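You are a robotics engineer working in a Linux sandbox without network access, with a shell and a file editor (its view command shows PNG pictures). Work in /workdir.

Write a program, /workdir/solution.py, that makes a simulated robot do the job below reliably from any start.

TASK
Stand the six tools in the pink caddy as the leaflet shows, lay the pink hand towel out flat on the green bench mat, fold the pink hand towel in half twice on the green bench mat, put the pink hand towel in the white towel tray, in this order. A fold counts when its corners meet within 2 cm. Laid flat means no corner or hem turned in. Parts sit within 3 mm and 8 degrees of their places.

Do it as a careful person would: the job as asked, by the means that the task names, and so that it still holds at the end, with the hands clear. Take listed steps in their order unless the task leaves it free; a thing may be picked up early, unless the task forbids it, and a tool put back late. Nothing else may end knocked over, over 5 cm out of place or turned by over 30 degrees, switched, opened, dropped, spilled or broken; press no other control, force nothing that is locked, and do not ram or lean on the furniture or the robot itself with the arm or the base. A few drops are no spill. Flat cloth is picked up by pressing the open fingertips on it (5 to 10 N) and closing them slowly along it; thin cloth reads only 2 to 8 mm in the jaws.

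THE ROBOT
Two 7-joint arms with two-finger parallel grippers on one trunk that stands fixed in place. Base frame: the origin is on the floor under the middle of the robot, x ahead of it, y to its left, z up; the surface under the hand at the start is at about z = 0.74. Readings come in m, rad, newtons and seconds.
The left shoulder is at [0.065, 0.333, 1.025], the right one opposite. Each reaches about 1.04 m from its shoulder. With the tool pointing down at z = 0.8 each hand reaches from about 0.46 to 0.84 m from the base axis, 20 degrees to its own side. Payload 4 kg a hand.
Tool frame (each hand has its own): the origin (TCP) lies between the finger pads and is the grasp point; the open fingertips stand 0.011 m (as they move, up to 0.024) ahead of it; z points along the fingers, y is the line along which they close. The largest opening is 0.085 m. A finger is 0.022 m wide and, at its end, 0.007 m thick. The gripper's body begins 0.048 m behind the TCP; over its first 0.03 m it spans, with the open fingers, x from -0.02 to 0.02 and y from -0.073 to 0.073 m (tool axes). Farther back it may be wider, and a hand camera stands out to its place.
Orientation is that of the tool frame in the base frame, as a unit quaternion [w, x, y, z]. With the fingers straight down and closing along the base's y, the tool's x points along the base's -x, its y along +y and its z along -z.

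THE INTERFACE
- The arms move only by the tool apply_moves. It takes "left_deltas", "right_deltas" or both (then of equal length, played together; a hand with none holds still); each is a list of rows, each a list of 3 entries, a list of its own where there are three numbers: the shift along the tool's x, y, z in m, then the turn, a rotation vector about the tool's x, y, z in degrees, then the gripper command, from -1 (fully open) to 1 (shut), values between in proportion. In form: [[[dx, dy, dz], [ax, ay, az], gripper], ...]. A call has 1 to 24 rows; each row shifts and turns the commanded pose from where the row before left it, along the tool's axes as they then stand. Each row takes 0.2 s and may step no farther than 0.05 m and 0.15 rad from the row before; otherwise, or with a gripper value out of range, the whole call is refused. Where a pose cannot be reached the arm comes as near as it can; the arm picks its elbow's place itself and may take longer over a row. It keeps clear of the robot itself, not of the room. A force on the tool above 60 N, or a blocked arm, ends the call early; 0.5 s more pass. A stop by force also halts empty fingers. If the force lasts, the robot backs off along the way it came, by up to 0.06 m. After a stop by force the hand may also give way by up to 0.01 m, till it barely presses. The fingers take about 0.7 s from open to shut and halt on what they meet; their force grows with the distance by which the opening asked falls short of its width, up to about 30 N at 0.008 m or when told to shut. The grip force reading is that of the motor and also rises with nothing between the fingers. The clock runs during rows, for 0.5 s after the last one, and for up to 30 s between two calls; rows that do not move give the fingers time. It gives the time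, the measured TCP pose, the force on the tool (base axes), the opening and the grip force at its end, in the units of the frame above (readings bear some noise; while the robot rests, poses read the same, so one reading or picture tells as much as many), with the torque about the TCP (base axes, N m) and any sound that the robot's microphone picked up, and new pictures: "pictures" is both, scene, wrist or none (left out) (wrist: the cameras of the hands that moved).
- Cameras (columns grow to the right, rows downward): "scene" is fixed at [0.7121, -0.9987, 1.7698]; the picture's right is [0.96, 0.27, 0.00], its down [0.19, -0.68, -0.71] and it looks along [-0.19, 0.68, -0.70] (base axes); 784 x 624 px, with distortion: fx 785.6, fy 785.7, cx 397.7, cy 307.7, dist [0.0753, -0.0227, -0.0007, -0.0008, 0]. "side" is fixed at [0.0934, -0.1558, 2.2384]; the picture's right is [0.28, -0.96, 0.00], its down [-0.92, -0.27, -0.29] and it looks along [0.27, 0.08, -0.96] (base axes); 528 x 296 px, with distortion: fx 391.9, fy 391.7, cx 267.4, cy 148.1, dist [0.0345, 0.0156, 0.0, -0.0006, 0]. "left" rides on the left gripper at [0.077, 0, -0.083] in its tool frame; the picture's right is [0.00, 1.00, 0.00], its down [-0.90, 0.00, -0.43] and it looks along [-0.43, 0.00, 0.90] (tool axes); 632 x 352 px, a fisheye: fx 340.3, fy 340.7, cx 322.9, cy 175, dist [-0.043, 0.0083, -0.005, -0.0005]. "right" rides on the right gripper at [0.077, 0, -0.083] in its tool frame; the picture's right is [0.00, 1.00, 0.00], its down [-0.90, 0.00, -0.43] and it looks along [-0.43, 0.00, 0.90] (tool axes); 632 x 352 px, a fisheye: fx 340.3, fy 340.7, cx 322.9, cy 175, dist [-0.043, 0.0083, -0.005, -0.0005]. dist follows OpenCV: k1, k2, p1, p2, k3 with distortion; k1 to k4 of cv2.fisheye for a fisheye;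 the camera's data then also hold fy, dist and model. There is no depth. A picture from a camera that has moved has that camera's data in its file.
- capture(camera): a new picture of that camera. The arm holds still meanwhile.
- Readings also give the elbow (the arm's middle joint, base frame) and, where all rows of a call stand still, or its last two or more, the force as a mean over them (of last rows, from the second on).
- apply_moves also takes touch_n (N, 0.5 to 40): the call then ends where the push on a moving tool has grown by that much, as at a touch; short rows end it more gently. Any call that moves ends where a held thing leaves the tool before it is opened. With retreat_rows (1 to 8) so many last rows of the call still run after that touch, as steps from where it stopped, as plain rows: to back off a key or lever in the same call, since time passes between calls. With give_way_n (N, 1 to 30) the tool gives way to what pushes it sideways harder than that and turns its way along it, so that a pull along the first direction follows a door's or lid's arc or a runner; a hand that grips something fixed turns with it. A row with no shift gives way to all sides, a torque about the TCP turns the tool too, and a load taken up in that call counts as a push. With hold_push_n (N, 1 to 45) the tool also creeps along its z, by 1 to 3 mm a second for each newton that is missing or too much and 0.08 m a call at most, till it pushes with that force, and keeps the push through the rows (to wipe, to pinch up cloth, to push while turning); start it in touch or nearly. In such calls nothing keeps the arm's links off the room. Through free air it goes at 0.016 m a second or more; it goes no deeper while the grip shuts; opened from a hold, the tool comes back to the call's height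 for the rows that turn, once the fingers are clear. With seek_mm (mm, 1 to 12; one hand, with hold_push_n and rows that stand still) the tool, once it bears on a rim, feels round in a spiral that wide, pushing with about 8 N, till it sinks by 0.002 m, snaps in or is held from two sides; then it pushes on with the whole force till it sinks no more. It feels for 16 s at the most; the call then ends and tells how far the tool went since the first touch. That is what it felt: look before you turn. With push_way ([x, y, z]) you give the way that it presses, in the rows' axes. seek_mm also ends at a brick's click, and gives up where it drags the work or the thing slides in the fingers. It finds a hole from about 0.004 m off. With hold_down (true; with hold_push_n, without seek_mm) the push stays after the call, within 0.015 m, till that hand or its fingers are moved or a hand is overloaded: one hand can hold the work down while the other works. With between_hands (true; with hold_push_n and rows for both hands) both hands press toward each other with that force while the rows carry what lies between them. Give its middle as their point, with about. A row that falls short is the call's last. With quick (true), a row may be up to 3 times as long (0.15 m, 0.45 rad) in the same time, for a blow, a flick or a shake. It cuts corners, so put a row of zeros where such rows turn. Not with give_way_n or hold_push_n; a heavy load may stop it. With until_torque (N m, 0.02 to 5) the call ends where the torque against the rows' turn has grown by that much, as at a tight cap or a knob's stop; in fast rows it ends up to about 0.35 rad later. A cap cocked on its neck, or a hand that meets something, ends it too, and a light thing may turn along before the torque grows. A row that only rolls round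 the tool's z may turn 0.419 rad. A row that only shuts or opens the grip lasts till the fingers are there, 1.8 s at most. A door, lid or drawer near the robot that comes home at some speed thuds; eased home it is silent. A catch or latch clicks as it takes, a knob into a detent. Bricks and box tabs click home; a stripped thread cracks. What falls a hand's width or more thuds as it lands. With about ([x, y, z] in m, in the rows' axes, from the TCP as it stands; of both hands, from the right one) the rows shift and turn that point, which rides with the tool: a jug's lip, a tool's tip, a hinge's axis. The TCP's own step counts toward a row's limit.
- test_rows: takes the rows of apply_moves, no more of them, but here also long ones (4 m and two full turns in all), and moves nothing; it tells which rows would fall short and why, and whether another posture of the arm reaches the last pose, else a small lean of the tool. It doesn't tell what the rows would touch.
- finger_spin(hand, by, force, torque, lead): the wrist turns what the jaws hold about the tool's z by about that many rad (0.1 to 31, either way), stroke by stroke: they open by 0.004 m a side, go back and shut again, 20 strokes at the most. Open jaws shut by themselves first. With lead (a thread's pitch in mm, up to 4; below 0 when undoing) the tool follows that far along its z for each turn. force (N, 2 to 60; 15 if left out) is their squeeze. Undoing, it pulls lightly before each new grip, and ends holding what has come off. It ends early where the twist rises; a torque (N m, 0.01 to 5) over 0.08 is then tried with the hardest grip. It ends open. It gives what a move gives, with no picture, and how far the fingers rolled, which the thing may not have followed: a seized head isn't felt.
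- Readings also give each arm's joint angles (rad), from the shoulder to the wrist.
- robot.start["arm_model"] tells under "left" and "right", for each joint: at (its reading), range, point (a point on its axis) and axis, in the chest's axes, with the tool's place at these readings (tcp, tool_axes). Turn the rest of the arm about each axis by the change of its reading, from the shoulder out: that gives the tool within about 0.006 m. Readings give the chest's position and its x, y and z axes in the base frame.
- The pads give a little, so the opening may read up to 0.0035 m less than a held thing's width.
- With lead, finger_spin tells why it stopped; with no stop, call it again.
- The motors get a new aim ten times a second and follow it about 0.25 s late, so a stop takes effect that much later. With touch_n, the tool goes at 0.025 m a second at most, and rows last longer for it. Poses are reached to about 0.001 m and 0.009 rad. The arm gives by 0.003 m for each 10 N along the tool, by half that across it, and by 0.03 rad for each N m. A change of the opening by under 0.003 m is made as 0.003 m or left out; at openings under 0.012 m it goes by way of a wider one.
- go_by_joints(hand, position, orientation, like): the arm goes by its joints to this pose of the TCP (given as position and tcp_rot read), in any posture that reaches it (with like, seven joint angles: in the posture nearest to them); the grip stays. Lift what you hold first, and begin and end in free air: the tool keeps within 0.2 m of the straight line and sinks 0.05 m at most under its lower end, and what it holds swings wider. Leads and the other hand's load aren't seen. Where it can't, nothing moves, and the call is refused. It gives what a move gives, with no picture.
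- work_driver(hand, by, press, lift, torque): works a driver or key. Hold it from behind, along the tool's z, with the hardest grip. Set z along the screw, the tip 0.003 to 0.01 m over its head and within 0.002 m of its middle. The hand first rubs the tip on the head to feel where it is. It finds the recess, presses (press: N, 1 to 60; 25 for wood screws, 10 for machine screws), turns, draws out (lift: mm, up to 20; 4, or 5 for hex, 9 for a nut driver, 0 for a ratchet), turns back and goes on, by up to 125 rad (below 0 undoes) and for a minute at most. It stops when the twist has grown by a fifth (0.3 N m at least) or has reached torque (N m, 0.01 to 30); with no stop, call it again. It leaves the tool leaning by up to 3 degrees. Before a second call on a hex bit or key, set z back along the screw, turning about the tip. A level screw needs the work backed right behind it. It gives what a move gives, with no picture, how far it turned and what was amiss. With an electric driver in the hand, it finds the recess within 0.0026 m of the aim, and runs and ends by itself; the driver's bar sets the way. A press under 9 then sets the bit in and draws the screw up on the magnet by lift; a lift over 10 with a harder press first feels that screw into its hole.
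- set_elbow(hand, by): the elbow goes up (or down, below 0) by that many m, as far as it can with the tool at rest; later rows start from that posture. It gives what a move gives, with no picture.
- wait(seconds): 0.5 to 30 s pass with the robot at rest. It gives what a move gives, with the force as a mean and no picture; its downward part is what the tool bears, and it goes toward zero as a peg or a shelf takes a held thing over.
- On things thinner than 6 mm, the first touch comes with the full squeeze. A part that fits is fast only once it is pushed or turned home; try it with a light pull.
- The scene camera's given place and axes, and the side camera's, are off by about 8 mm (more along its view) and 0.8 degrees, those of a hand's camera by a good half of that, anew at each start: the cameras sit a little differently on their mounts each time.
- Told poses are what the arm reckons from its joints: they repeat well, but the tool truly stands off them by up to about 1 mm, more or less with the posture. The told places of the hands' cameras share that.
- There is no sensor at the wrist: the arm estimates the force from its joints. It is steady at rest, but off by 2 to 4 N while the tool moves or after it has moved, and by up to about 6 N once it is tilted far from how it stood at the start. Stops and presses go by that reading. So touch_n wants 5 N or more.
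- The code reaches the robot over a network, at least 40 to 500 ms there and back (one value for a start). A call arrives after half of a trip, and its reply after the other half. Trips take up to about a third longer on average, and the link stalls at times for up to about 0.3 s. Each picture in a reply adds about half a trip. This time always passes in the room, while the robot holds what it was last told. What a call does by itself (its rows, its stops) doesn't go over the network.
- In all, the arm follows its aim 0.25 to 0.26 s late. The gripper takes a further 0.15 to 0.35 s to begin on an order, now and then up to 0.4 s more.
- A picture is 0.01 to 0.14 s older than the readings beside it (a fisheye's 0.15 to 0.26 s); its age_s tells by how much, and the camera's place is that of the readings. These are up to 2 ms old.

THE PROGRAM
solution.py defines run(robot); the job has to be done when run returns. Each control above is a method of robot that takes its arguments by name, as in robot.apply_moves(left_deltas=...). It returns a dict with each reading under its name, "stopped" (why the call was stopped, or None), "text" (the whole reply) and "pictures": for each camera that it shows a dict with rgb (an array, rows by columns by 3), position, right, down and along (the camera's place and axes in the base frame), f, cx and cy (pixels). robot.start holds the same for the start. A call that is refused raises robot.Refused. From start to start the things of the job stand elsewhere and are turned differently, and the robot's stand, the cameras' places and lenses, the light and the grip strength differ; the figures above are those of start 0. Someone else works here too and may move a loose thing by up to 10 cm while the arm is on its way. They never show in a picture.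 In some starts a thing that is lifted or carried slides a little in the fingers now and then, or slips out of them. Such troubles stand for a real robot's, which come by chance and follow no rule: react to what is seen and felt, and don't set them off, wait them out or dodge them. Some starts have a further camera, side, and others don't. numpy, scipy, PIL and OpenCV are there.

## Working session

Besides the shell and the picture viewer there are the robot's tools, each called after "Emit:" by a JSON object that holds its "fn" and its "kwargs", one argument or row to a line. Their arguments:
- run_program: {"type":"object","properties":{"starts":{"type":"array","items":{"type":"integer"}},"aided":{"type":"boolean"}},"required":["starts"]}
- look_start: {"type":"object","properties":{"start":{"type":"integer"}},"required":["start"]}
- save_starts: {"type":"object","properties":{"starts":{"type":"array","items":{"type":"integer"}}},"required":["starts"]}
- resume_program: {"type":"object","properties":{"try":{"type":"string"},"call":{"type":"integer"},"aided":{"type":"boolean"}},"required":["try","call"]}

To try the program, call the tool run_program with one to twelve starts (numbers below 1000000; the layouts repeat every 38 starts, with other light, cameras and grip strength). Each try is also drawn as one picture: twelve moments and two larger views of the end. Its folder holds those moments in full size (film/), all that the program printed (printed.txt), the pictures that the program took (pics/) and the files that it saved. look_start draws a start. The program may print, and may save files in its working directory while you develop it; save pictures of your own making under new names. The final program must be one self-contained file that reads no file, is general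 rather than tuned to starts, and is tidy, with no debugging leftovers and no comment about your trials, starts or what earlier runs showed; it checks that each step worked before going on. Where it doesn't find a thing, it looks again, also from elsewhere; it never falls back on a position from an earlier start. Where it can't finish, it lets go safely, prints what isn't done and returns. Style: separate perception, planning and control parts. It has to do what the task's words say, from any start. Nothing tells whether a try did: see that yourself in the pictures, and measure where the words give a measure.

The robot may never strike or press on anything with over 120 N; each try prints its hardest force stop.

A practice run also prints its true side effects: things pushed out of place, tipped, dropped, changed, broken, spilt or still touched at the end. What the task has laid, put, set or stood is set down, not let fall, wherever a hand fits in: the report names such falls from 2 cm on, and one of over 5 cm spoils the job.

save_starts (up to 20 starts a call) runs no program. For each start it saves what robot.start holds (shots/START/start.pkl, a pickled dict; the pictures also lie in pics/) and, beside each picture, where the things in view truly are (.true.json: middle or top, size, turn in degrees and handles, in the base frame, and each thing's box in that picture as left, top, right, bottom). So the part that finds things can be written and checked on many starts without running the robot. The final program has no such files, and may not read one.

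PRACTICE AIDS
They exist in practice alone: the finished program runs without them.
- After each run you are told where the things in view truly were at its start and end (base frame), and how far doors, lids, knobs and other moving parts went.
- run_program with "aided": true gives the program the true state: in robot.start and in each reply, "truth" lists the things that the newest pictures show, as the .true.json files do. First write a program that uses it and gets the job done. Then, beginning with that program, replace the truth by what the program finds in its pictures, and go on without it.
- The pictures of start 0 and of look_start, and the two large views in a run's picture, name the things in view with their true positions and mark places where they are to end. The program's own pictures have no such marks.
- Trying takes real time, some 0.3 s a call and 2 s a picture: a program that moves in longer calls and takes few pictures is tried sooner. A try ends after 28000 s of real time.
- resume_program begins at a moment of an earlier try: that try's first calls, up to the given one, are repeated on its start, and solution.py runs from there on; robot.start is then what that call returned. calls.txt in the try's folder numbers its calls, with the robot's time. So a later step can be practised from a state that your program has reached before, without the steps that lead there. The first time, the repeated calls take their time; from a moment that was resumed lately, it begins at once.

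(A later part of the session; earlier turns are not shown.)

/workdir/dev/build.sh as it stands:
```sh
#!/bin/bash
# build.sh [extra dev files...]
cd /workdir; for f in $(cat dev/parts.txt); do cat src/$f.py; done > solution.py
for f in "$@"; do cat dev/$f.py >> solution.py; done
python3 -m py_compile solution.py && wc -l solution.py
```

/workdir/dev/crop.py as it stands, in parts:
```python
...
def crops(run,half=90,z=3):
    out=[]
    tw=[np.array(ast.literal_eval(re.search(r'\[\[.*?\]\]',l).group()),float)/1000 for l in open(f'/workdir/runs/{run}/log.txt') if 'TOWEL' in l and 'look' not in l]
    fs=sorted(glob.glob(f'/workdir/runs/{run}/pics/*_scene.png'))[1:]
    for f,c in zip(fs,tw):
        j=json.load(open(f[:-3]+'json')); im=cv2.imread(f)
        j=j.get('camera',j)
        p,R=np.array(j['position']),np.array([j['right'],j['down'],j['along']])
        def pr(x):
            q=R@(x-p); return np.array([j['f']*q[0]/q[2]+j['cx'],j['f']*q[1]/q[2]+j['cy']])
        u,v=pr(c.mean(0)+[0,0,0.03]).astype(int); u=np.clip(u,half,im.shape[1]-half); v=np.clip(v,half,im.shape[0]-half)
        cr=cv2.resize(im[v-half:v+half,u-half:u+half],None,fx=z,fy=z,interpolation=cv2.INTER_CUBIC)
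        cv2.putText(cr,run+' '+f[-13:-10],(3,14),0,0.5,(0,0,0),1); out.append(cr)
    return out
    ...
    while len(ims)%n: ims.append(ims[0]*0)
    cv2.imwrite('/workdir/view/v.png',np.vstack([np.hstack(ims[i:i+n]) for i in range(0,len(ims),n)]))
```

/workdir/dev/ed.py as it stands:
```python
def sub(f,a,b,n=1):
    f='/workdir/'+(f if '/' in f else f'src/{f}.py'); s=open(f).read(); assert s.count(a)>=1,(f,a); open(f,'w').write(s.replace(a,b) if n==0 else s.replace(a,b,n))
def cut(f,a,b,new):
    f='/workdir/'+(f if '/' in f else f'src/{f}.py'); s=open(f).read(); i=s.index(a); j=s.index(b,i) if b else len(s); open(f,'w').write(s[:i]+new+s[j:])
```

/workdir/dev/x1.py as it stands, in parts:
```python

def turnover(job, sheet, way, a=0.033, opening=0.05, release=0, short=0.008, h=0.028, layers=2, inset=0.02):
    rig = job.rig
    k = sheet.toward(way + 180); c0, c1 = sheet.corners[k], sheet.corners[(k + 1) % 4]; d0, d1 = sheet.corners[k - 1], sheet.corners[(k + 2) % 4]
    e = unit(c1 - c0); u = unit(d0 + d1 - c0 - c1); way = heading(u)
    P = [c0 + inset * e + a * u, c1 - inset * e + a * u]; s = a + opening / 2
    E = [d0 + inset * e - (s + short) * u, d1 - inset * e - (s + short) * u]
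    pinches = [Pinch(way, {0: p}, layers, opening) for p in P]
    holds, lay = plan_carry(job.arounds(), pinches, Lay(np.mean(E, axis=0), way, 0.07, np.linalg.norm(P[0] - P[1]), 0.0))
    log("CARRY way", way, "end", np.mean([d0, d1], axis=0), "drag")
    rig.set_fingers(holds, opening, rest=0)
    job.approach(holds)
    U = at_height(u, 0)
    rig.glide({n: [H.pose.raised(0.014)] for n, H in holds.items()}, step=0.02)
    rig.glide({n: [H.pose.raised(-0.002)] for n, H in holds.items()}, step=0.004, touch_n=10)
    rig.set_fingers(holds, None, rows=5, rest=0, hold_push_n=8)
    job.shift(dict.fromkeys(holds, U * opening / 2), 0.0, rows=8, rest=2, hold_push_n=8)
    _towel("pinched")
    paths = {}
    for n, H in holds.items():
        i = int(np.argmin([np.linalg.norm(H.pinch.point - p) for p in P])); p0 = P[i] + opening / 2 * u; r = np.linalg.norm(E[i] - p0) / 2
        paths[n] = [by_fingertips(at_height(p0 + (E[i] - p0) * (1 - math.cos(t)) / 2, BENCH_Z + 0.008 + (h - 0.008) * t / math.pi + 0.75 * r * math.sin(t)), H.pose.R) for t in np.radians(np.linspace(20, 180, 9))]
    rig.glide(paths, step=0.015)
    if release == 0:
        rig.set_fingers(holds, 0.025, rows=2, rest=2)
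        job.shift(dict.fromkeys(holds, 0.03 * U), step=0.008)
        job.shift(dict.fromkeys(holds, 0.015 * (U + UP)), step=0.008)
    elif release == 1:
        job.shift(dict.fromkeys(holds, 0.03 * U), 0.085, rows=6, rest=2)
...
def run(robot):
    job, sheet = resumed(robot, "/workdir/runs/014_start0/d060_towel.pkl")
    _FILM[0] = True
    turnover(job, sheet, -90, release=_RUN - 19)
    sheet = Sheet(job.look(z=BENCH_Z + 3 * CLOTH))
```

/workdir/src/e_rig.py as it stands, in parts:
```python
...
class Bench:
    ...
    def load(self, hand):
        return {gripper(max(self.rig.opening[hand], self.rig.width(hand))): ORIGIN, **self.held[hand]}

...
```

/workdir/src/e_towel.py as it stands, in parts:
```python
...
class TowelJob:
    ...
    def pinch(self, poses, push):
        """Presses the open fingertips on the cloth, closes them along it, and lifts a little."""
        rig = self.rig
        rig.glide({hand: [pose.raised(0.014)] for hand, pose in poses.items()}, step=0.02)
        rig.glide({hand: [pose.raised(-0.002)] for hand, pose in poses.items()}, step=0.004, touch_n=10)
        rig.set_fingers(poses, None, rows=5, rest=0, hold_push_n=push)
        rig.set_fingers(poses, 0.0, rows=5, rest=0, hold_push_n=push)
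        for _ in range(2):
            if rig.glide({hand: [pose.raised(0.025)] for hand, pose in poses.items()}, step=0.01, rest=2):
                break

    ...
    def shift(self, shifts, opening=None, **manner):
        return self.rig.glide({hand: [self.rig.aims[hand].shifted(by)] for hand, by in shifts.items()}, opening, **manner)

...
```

Emit:
{"fn": "resume_program", "kwargs": {
  "try": "014_start0",
  "call": 60,
  "aided": true
}}

```text
start 0: the program ran to its end; ended at 210 s after 23 calls; force stops 0; side effects: none; picture: runs/019_start0/film.png
truly, at the start (base frame, m): manicure caddy middle [0.533, 0.343, 0.76], turned -109.0 degrees; almond oil bottle middle [0.381, 0.247, 0.784], turned -99.0 degrees; shine block middle [0.368, 0.167, 0.789], turned -99.0 degrees; glass nail file middle [0.375, 0.206, 0.806], turned -99.0 degrees; dusting brush middle [0.293, 0.296, 0.789], turned 137.0 degrees; corrector pen middle [0.39, 0.287, 0.8], turned -99.0 degrees; balm stick middle [0.395, 0.327, 0.781], turned -99.0 degrees; pink hand towel middle [0.462, -0.126, 0.759], its own corners [[0.44, -0.096, 0.743], [0.394, -0.217, 0.743], [0.635, -0.175, 0.743], [0.504, 0.025, 0.745]], 44% lying open; green bench mat top [0.488, -0.07, 0.74], turned -90.0 degrees; towel tray top [0.527, -0.32, 0.744], turned -100.0 degrees; left manicure caddy parts board middle [0.385, 0.267, 0.752], turned -99.0 degrees; white towel tray middle [0.527, -0.32, 0.755], turned -100.0 degrees
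truly, at the end (base frame, m): manicure caddy middle [0.533, 0.343, 0.76], turned -109.0 degrees; almond oil bottle middle [0.381, 0.247, 0.784], turned -99.0 degrees; shine block middle [0.368, 0.167, 0.789], turned -99.0 degrees; glass nail file middle [0.375, 0.206, 0.806], turned -99.0 degrees; dusting brush middle [0.293, 0.296, 0.789], turned 137.0 degrees; corrector pen middle [0.39, 0.287, 0.8], turned -99.0 degrees; balm stick middle [0.395, 0.327, 0.781], turned -99.0 degrees; pink hand towel middle [0.464, -0.116, 0.753], its own corners [[0.47, -0.016, 0.755], [0.549, -0.182, 0.743], [0.562, -0.182, 0.748], [0.557, -0.184, 0.753]], 28% lying open; green bench mat top [0.488, -0.07, 0.74], turned -90.0 degrees; towel tray top [0.527, -0.32, 0.744], turned -100.0 degrees; white towel tray middle [0.527, -0.32, 0.755], turned -100.0 degrees
```

```bash
cd /workdir && cat > dev/sc.py <<'E'
import sys,glob,json,cv2,numpy as np
# sc.py x y runs... : zoomed scene captures around a point + last hand picture
c=np.array([float(sys.argv[1]),float(sys.argv[2]),0.77]); half=80; z=2.5; out=[]
for run in sys.argv[3:]:
    for f in sorted(glob.glob(f'/workdir/runs/{run}/pics/*_scene.png'))[1:]+sorted(glob.glob(f'/workdir/runs/{run}/pics/*_left.png'))[-1:]:
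        j=json.load(open(f[:-3]+'json')); im=cv2.imread(f)
        q=np.array([j['right'],j['down'],j['along']])@(c-j['position']); u,v=int(j['f']*q[0]/q[2]+j['cx']),int(j['f']*q[1]/q[2]+j['cy'])
        u=np.clip(u,half,im.shape[1]-half); v=np.clip(v,half,im.shape[0]-half)
        cr=cv2.resize(im[v-half:v+half,u-half:u+half],None,fx=z,fy=z,interpolation=cv2.INTER_CUBIC)
        cv2.putText(cr,run[:3]+' '+f.split('/')[-1][:3],(3,14),0,0.5,(0,0,0),1); out.append(cr)
n=4
while len(out)%n: out.append(out[0]*0)
cv2.imwrite('/workdir/view/v.png',np.vstack([np.hstack(out[i:i+n]) for i in range(0,len(out),n)]))
E
grep -h "TOWEL\|stopped\|hold_push" runs/019_start0/log.txt | cut -c1-300; ls runs/019_start0/pics/*png; python3 dev/sc.py 0.47 -0.1 019_start0
```

```text
 177.5    29   #7 apply 5 {'hold_push_n': 8} | l [0.5344, 0.078, 0.7667] e=[ 0.5 -0.7  2.3] [-0.2  0.1  0. ] F=[-1.5, -0.9, 7.8] w=0.0508 gf=1.1 | r [0.3889, 0.075, 0.7675] e=[0.3 0.7 1.3] [ 0.1 -0.2  0.1] F=[-0.4, -0.5, 8.0] w=0.0508 gf=1.3  
 180.2    42   #8 apply 10 {'hold_push_n': 8} | l [0.5357, 0.0546, 0.7711] e=[0. 0. 0.] [0. 0. 0.] F=[-2.0, 2.8, 9.4] w=0.006 gf=19.8 | r [0.3898, 0.0533, 0.7722] e=[0. 0. 0.] [0. 0. 0.] F=[0.9, 3.7, 9.0] w=0.0085 gf=30.0  
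 180.2    42 TOWEL pinched [[544, 70, 741], [542, -166, 743], [555, -167, 748], [551, 71, 750]] sides [236, 14, 238, 11] diag [237, 237] open 0.45 top 0.768
 180.2    44 TOWEL hang [[544, 70, 741], [542, -166, 743], [555, -167, 748], [551, 71, 750]] sides [236, 14, 238, 11] diag [237, 237] open 0.45 top 0.768
 184.6    71 TOWEL laid [[480, 2, 754], [543, -174, 743], [556, -174, 748], [546, -87, 762]] sides [187, 14, 89, 111] diag [192, 89] open 0.29 top 0.786
 196.1   123 TOWEL free [[470, -16, 755], [549, -182, 743], [562, -182, 748], [557, -184, 753]] sides [184, 14, 7, 189] diag [190, 13] open 0.28 top 0.794
 209.4   144 TOWEL look [[470, -16, 755], [549, -182, 743], [562, -182, 748], [557, -184, 753]] sides [184, 14, 7, 189] diag [190, 13] open 0.28 top 0.794
runs/019_start0/pics/082_left.png
runs/019_start0/pics/092_scene.png
runs/019_start0/pics/094_scene.png
runs/019_start0/pics/099_scene.png
runs/019_start0/pics/101_scene.png
runs/019_start0/pics/108_left.png
```

View /workdir/view/v.png

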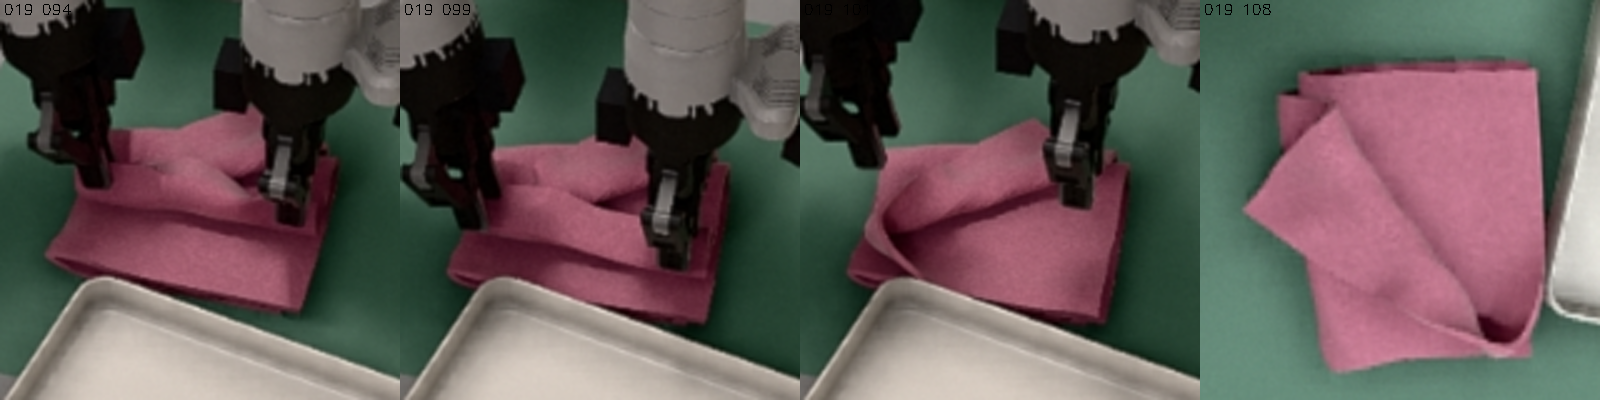

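```bash
cd /workdir && sed -n '/#7 /,/#12 /p' runs/019_start0/log.txt | grep -v TOWEL | cut -c1-280; python3 - <<'E'
exec(open('/workdir/dev/ed.py').read())
sub('dev/x1.py','layers=2, inset=0.02):','layers=2, inset=0.02, lead=0.0, push=8):')
sub('dev/x1.py','''    job.shift(dict.fromkeys(holds, U * opening / 2), 0.0, rows=8, rest=2, hold_push_n=8)''','''    job.shift(dict.fromkeys(holds, U * lead), 0.0, rows=5, rest=0, hold_push_n=push)
    E = [x - (opening / 2 - lead - 0.004) * u for x in E]''')
sub('dev/x1.py','rest=0, hold_push_n=8)','rest=0, hold_push_n=push)')
sub('dev/x1.py','p0 = P[i] + opening / 2 * u','p0 = P[i] + lead * u')
sub('dev/x1.py','release=_RUN - 19','**{20: dict(inset=0.028), 21: dict(inset=0.028, opening=0.06, a=0.04, release=1)}[_RUN]')
E
dev/build.sh hooks film res x1
```

```text
 177.5    29   #7 apply 5 {'hold_push_n': 8} | l [0.5344, 0.078, 0.7667] e=[ 0.5 -0.7  2.3] [-0.2  0.1  0. ] F=[-1.5, -0.9, 7.8] w=0.0508 gf=1.1 | r [0.3889, 0.075, 0.7675] e=[0.3 0.7 1.3] [ 0.1 -0.2  0.1] F=[-0.4, -0.5, 8.0] w=0.0508 gf=1.3  
 180.2    42   #8 apply 10 {'hold_push_n': 8} | l [0.5357, 0.0546, 0.7711] e=[0. 0. 0.] [0. 0. 0.] F=[-2.0, 2.8, 9.4] w=0.006 gf=19.8 | r [0.3898, 0.0533, 0.7722] e=[0. 0. 0.] [0. 0. 0.] F=[0.9, 3.7, 9.0] w=0.0085 gf=30.0  
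 180.2    44   #9 capture scene
 184.6    69   #10 apply 18  | l [0.5342, -0.1049, 0.7876] e=[0. 0. 0.] [0. 0. 0.] F=[-0.8, 1.8, 1.3] w=0.0048 gf=30.0 | r [0.3914, -0.1047, 0.7888] e=[0. 0. 0.] [0. 0. 0.] F=[0.5, 0.2, 5.0] w=0.008 gf=29.1  
 184.6    71   #11 capture scene
 191.8   102   #12 apply 4  | l [0.5338, -0.1038, 0.7868] e=[-0.4  1.1 -0.8] [-0.   0.  -0.1] F=[0.3, -0.3, -1.2] w=0.0248 gf=0.0 | r [0.3913, -0.1047, 0.7888] e=[-0.1  0.   0. ] [-0.1 -0.   0. ] F=[0.7, 1.2, 0.9] w=0.0248 gf=0.0  
2322 solution.py
```

Emit:
{"fn": "resume_program", "kwargs": {
  "try": "014_start0",
  "call": 60,
  "aided": true
}}

```text
start 0: the program ran to its end; ended at 204 s after 23 calls; force stops 0; side effects: none; picture: runs/020_start0/film.png
truly, at the start (base frame, m): manicure caddy middle [0.533, 0.343, 0.76], turned -109.0 degrees; almond oil bottle middle [0.381, 0.247, 0.784], turned -99.0 degrees; shine block middle [0.368, 0.167, 0.789], turned -99.0 degrees; glass nail file middle [0.375, 0.206, 0.806], turned -99.0 degrees; dusting brush middle [0.293, 0.296, 0.789], turned 137.0 degrees; corrector pen middle [0.39, 0.287, 0.8], turned -99.0 degrees; balm stick middle [0.395, 0.327, 0.781], turned -99.0 degrees; pink hand towel middle [0.462, -0.126, 0.759], its own corners [[0.44, -0.096, 0.743], [0.394, -0.217, 0.743], [0.635, -0.175, 0.743], [0.504, 0.025, 0.745]], 44% lying open; green bench mat top [0.488, -0.07, 0.74], turned -90.0 degrees; towel tray top [0.527, -0.32, 0.744], turned -100.0 degrees; left manicure caddy parts board middle [0.385, 0.267, 0.752], turned -99.0 degrees; white towel tray middle [0.527, -0.32, 0.755], turned -100.0 degrees
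truly, at the end (base frame, m): manicure caddy middle [0.533, 0.343, 0.76], turned -109.0 degrees; almond oil bottle middle [0.381, 0.247, 0.784], turned -99.0 degrees; shine block middle [0.368, 0.167, 0.789], turned -99.0 degrees; glass nail file middle [0.375, 0.206, 0.806], turned -99.0 degrees; dusting brush middle [0.293, 0.296, 0.789], turned 137.0 degrees; corrector pen middle [0.39, 0.287, 0.8], turned -99.0 degrees; balm stick middle [0.395, 0.327, 0.781], turned -99.0 degrees; pink hand towel middle [0.467, -0.12, 0.753], its own corners [[0.543, -0.177, 0.761], [0.544, -0.181, 0.743], [0.558, -0.182, 0.748], [0.55, -0.197, 0.746]], 28% lying open; green bench mat top [0.488, -0.07, 0.74], turned -90.0 degrees; towel tray top [0.527, -0.32, 0.744], turned -100.0 degrees; white towel tray middle [0.527, -0.32, 0.755], turned -100.0 degrees
```

Emit:
{"fn": "resume_program", "kwargs": {
  "try": "014_start0",
  "call": 60,
  "aided": true
}}

```text
start 0: the program ran to its end; ended at 201 s after 20 calls; force stops 0; side effects: none; picture: runs/021_start0/film.png
truly, at the start (base frame, m): manicure caddy middle [0.533, 0.343, 0.76], turned -109.0 degrees; almond oil bottle middle [0.381, 0.247, 0.784], turned -99.0 degrees; shine block middle [0.368, 0.167, 0.789], turned -99.0 degrees; glass nail file middle [0.375, 0.206, 0.806], turned -99.0 degrees; dusting brush middle [0.293, 0.296, 0.789], turned 137.0 degrees; corrector pen middle [0.39, 0.287, 0.8], turned -99.0 degrees; balm stick middle [0.395, 0.327, 0.781], turned -99.0 degrees; pink hand towel middle [0.462, -0.126, 0.759], its own corners [[0.44, -0.096, 0.743], [0.394, -0.217, 0.743], [0.635, -0.175, 0.743], [0.504, 0.025, 0.745]], 44% lying open; green bench mat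 top [0.488, -0.07, 0.74], turned -90.0 degrees; towel tray top [0.527, -0.32, 0.744], turned -100.0 degrees; left manicure caddy parts board middle [0.385, 0.267, 0.752], turned -99.0 degrees; white towel tray middle [0.527, -0.32, 0.755], turned -100.0 degrees
truly, at the end (base frame, m): manicure caddy middle [0.533, 0.343, 0.76], turned -109.0 degrees; almond oil bottle middle [0.381, 0.247, 0.784], turned -99.0 degrees; shine block middle [0.368, 0.167, 0.789], turned -99.0 degrees; glass nail file middle [0.375, 0.206, 0.806], turned -99.0 degrees; dusting brush middle [0.293, 0.296, 0.789], turned 137.0 degrees; corrector pen middle [0.39, 0.287, 0.8], turned -99.0 degrees; balm stick middle [0.395, 0.327, 0.781], turned -99.0 degrees; pink hand towel middle [0.468, -0.066, 0.752], its own corners [[0.541, -0.11, 0.762], [0.553, -0.128, 0.743], [0.566, -0.127, 0.749], [0.553, -0.133, 0.753]], 27% lying open; green bench mat top [0.488, -0.07, 0.74], turned -90.0 degrees; towel tray top [0.527, -0.32, 0.744], turned -100.0 degrees; white towel tray middle [0.527, -0.32, 0.755], turned -100.0 degrees
```

```bash
cd /workdir && grep -h "TOWEL\|stopped\|hold_push" runs/02[01]_start0/log.txt | cut -c1-270; python3 dev/sc.py 0.47 -0.1 020_start0 021_start0
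```

```text
 176.7    20   #7 apply 5 {'hold_push_n': 8} | l [0.5264, 0.0778, 0.7672] e=[ 0.5 -0.7  2.8] [-0.1  0.1  0.1] F=[-1.3, -0.9, 8.0] w=0.0504 gf=1.3 | r [0.3933, 0.0751, 0.7688] e=[0.7 0.6 1.7] [-0.  -0.1 -0.1] F=[-0.2, -0.6, 8.7] w=0.0508 gf=1.8  
 180.4    34   #8 apply 5 {'hold_push_n': 8} | l [0.5276, 0.0765, 0.7719] e=[0. 0. 0.] [0. 0. 0.] F=[-0.2, -1.7, 7.0] w=0.0103 gf=26.9 | r [0.3935, 0.076, 0.7722] e=[0. 0. 0.] [0. 0. 0.] F=[0.4, -0.2, 8.7] w=0.0108 gf=26.0  
 180.4    34 TOWEL pinched [[544, 92, 741], [542, -152, 743], [556, -152, 748], [551, 95, 750]] sides [244, 15, 247, 12] diag [244, 247] open 0.45 top 0.767
 180.4    38 TOWEL hang [[544, 92, 741], [542, -152, 743], [556, -152, 748], [551, 95, 750]] sides [244, 15, 247, 12] diag [244, 247] open 0.45 top 0.767
 184.8    61 TOWEL laid [[543, -63, 756], [544, -148, 743], [557, -149, 748], [552, -64, 763]] sides [86, 14, 86, 11] diag [87, 87] open 0.25 top 0.786
 192.1    95 TOWEL free [[543, -177, 761], [544, -181, 743], [558, -182, 748], [550, -197, 746]] sides [18, 15, 17, 26] diag [20, 17] open 0.28 top 0.776
 203.7   111 TOWEL look [[543, -177, 761], [544, -181, 743], [558, -182, 748], [550, -197, 746]] sides [18, 15, 17, 26] diag [20, 17] open 0.28 top 0.776
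 176.7    26   #7 apply 5 {'hold_push_n': 8} | l [0.5265, 0.0709, 0.7653] e=[ 0.5 -0.6  2.9] [-0.2  0.1 -0.1] F=[-0.2, -1.3, 7.9] w=0.0607 gf=1.3 | r [0.3943, 0.0682, 0.7674] e=[0.8 0.7 2.1] [ 0.1 -0.1  0.1] F=[-0.4, -0.1, 8.8] w=0.0607 gf=1.5  
 182.0    52   #8 apply 5 {'hold_push_n': 8} | l [0.5267, 0.0699, 0.7709] e=[0. 0. 0.] [0. 0. 0.] F=[0.1, -0.8, 8.7] w=0.0097 gf=25.1 | r [0.3944, 0.0693, 0.7717] e=[0. 0. 0.] [0. 0. 0.] F=[2.6, 0.5, 9.8] w=0.0087 gf=19.5  
 182.0    52 TOWEL pinched [[544, 82, 742], [549, -142, 743], [562, -141, 749], [550, 86, 750]] sides [224, 14, 227, 11] diag [224, 228] open 0.43 top 0.771
 182.0    55 TOWEL hang [[544, 82, 742], [549, -142, 743], [562, -141, 749], [550, 86, 750]] sides [224, 14, 227, 11] diag [224, 228] open 0.43 top 0.771
 186.4    80 TOWEL laid [[537, -46, 757], [551, -139, 743], [565, -138, 749], [545, -45, 766]] sides [95, 15, 97, 12] diag [96, 97] open 0.27 top 0.787
 190.2    98 TOWEL free [[541, -110, 762], [553, -128, 743], [566, -127, 749], [553, -133, 753]] sides [29, 14, 15, 27] diag [33, 11] open 0.27 top 0.791
 200.8   113 TOWEL look [[541, -110, 762], [553, -128, 743], [566, -127, 749], [553, -133, 753]] sides [29, 14, 15, 27] diag [33, 11] open 0.27 top 0.792
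```

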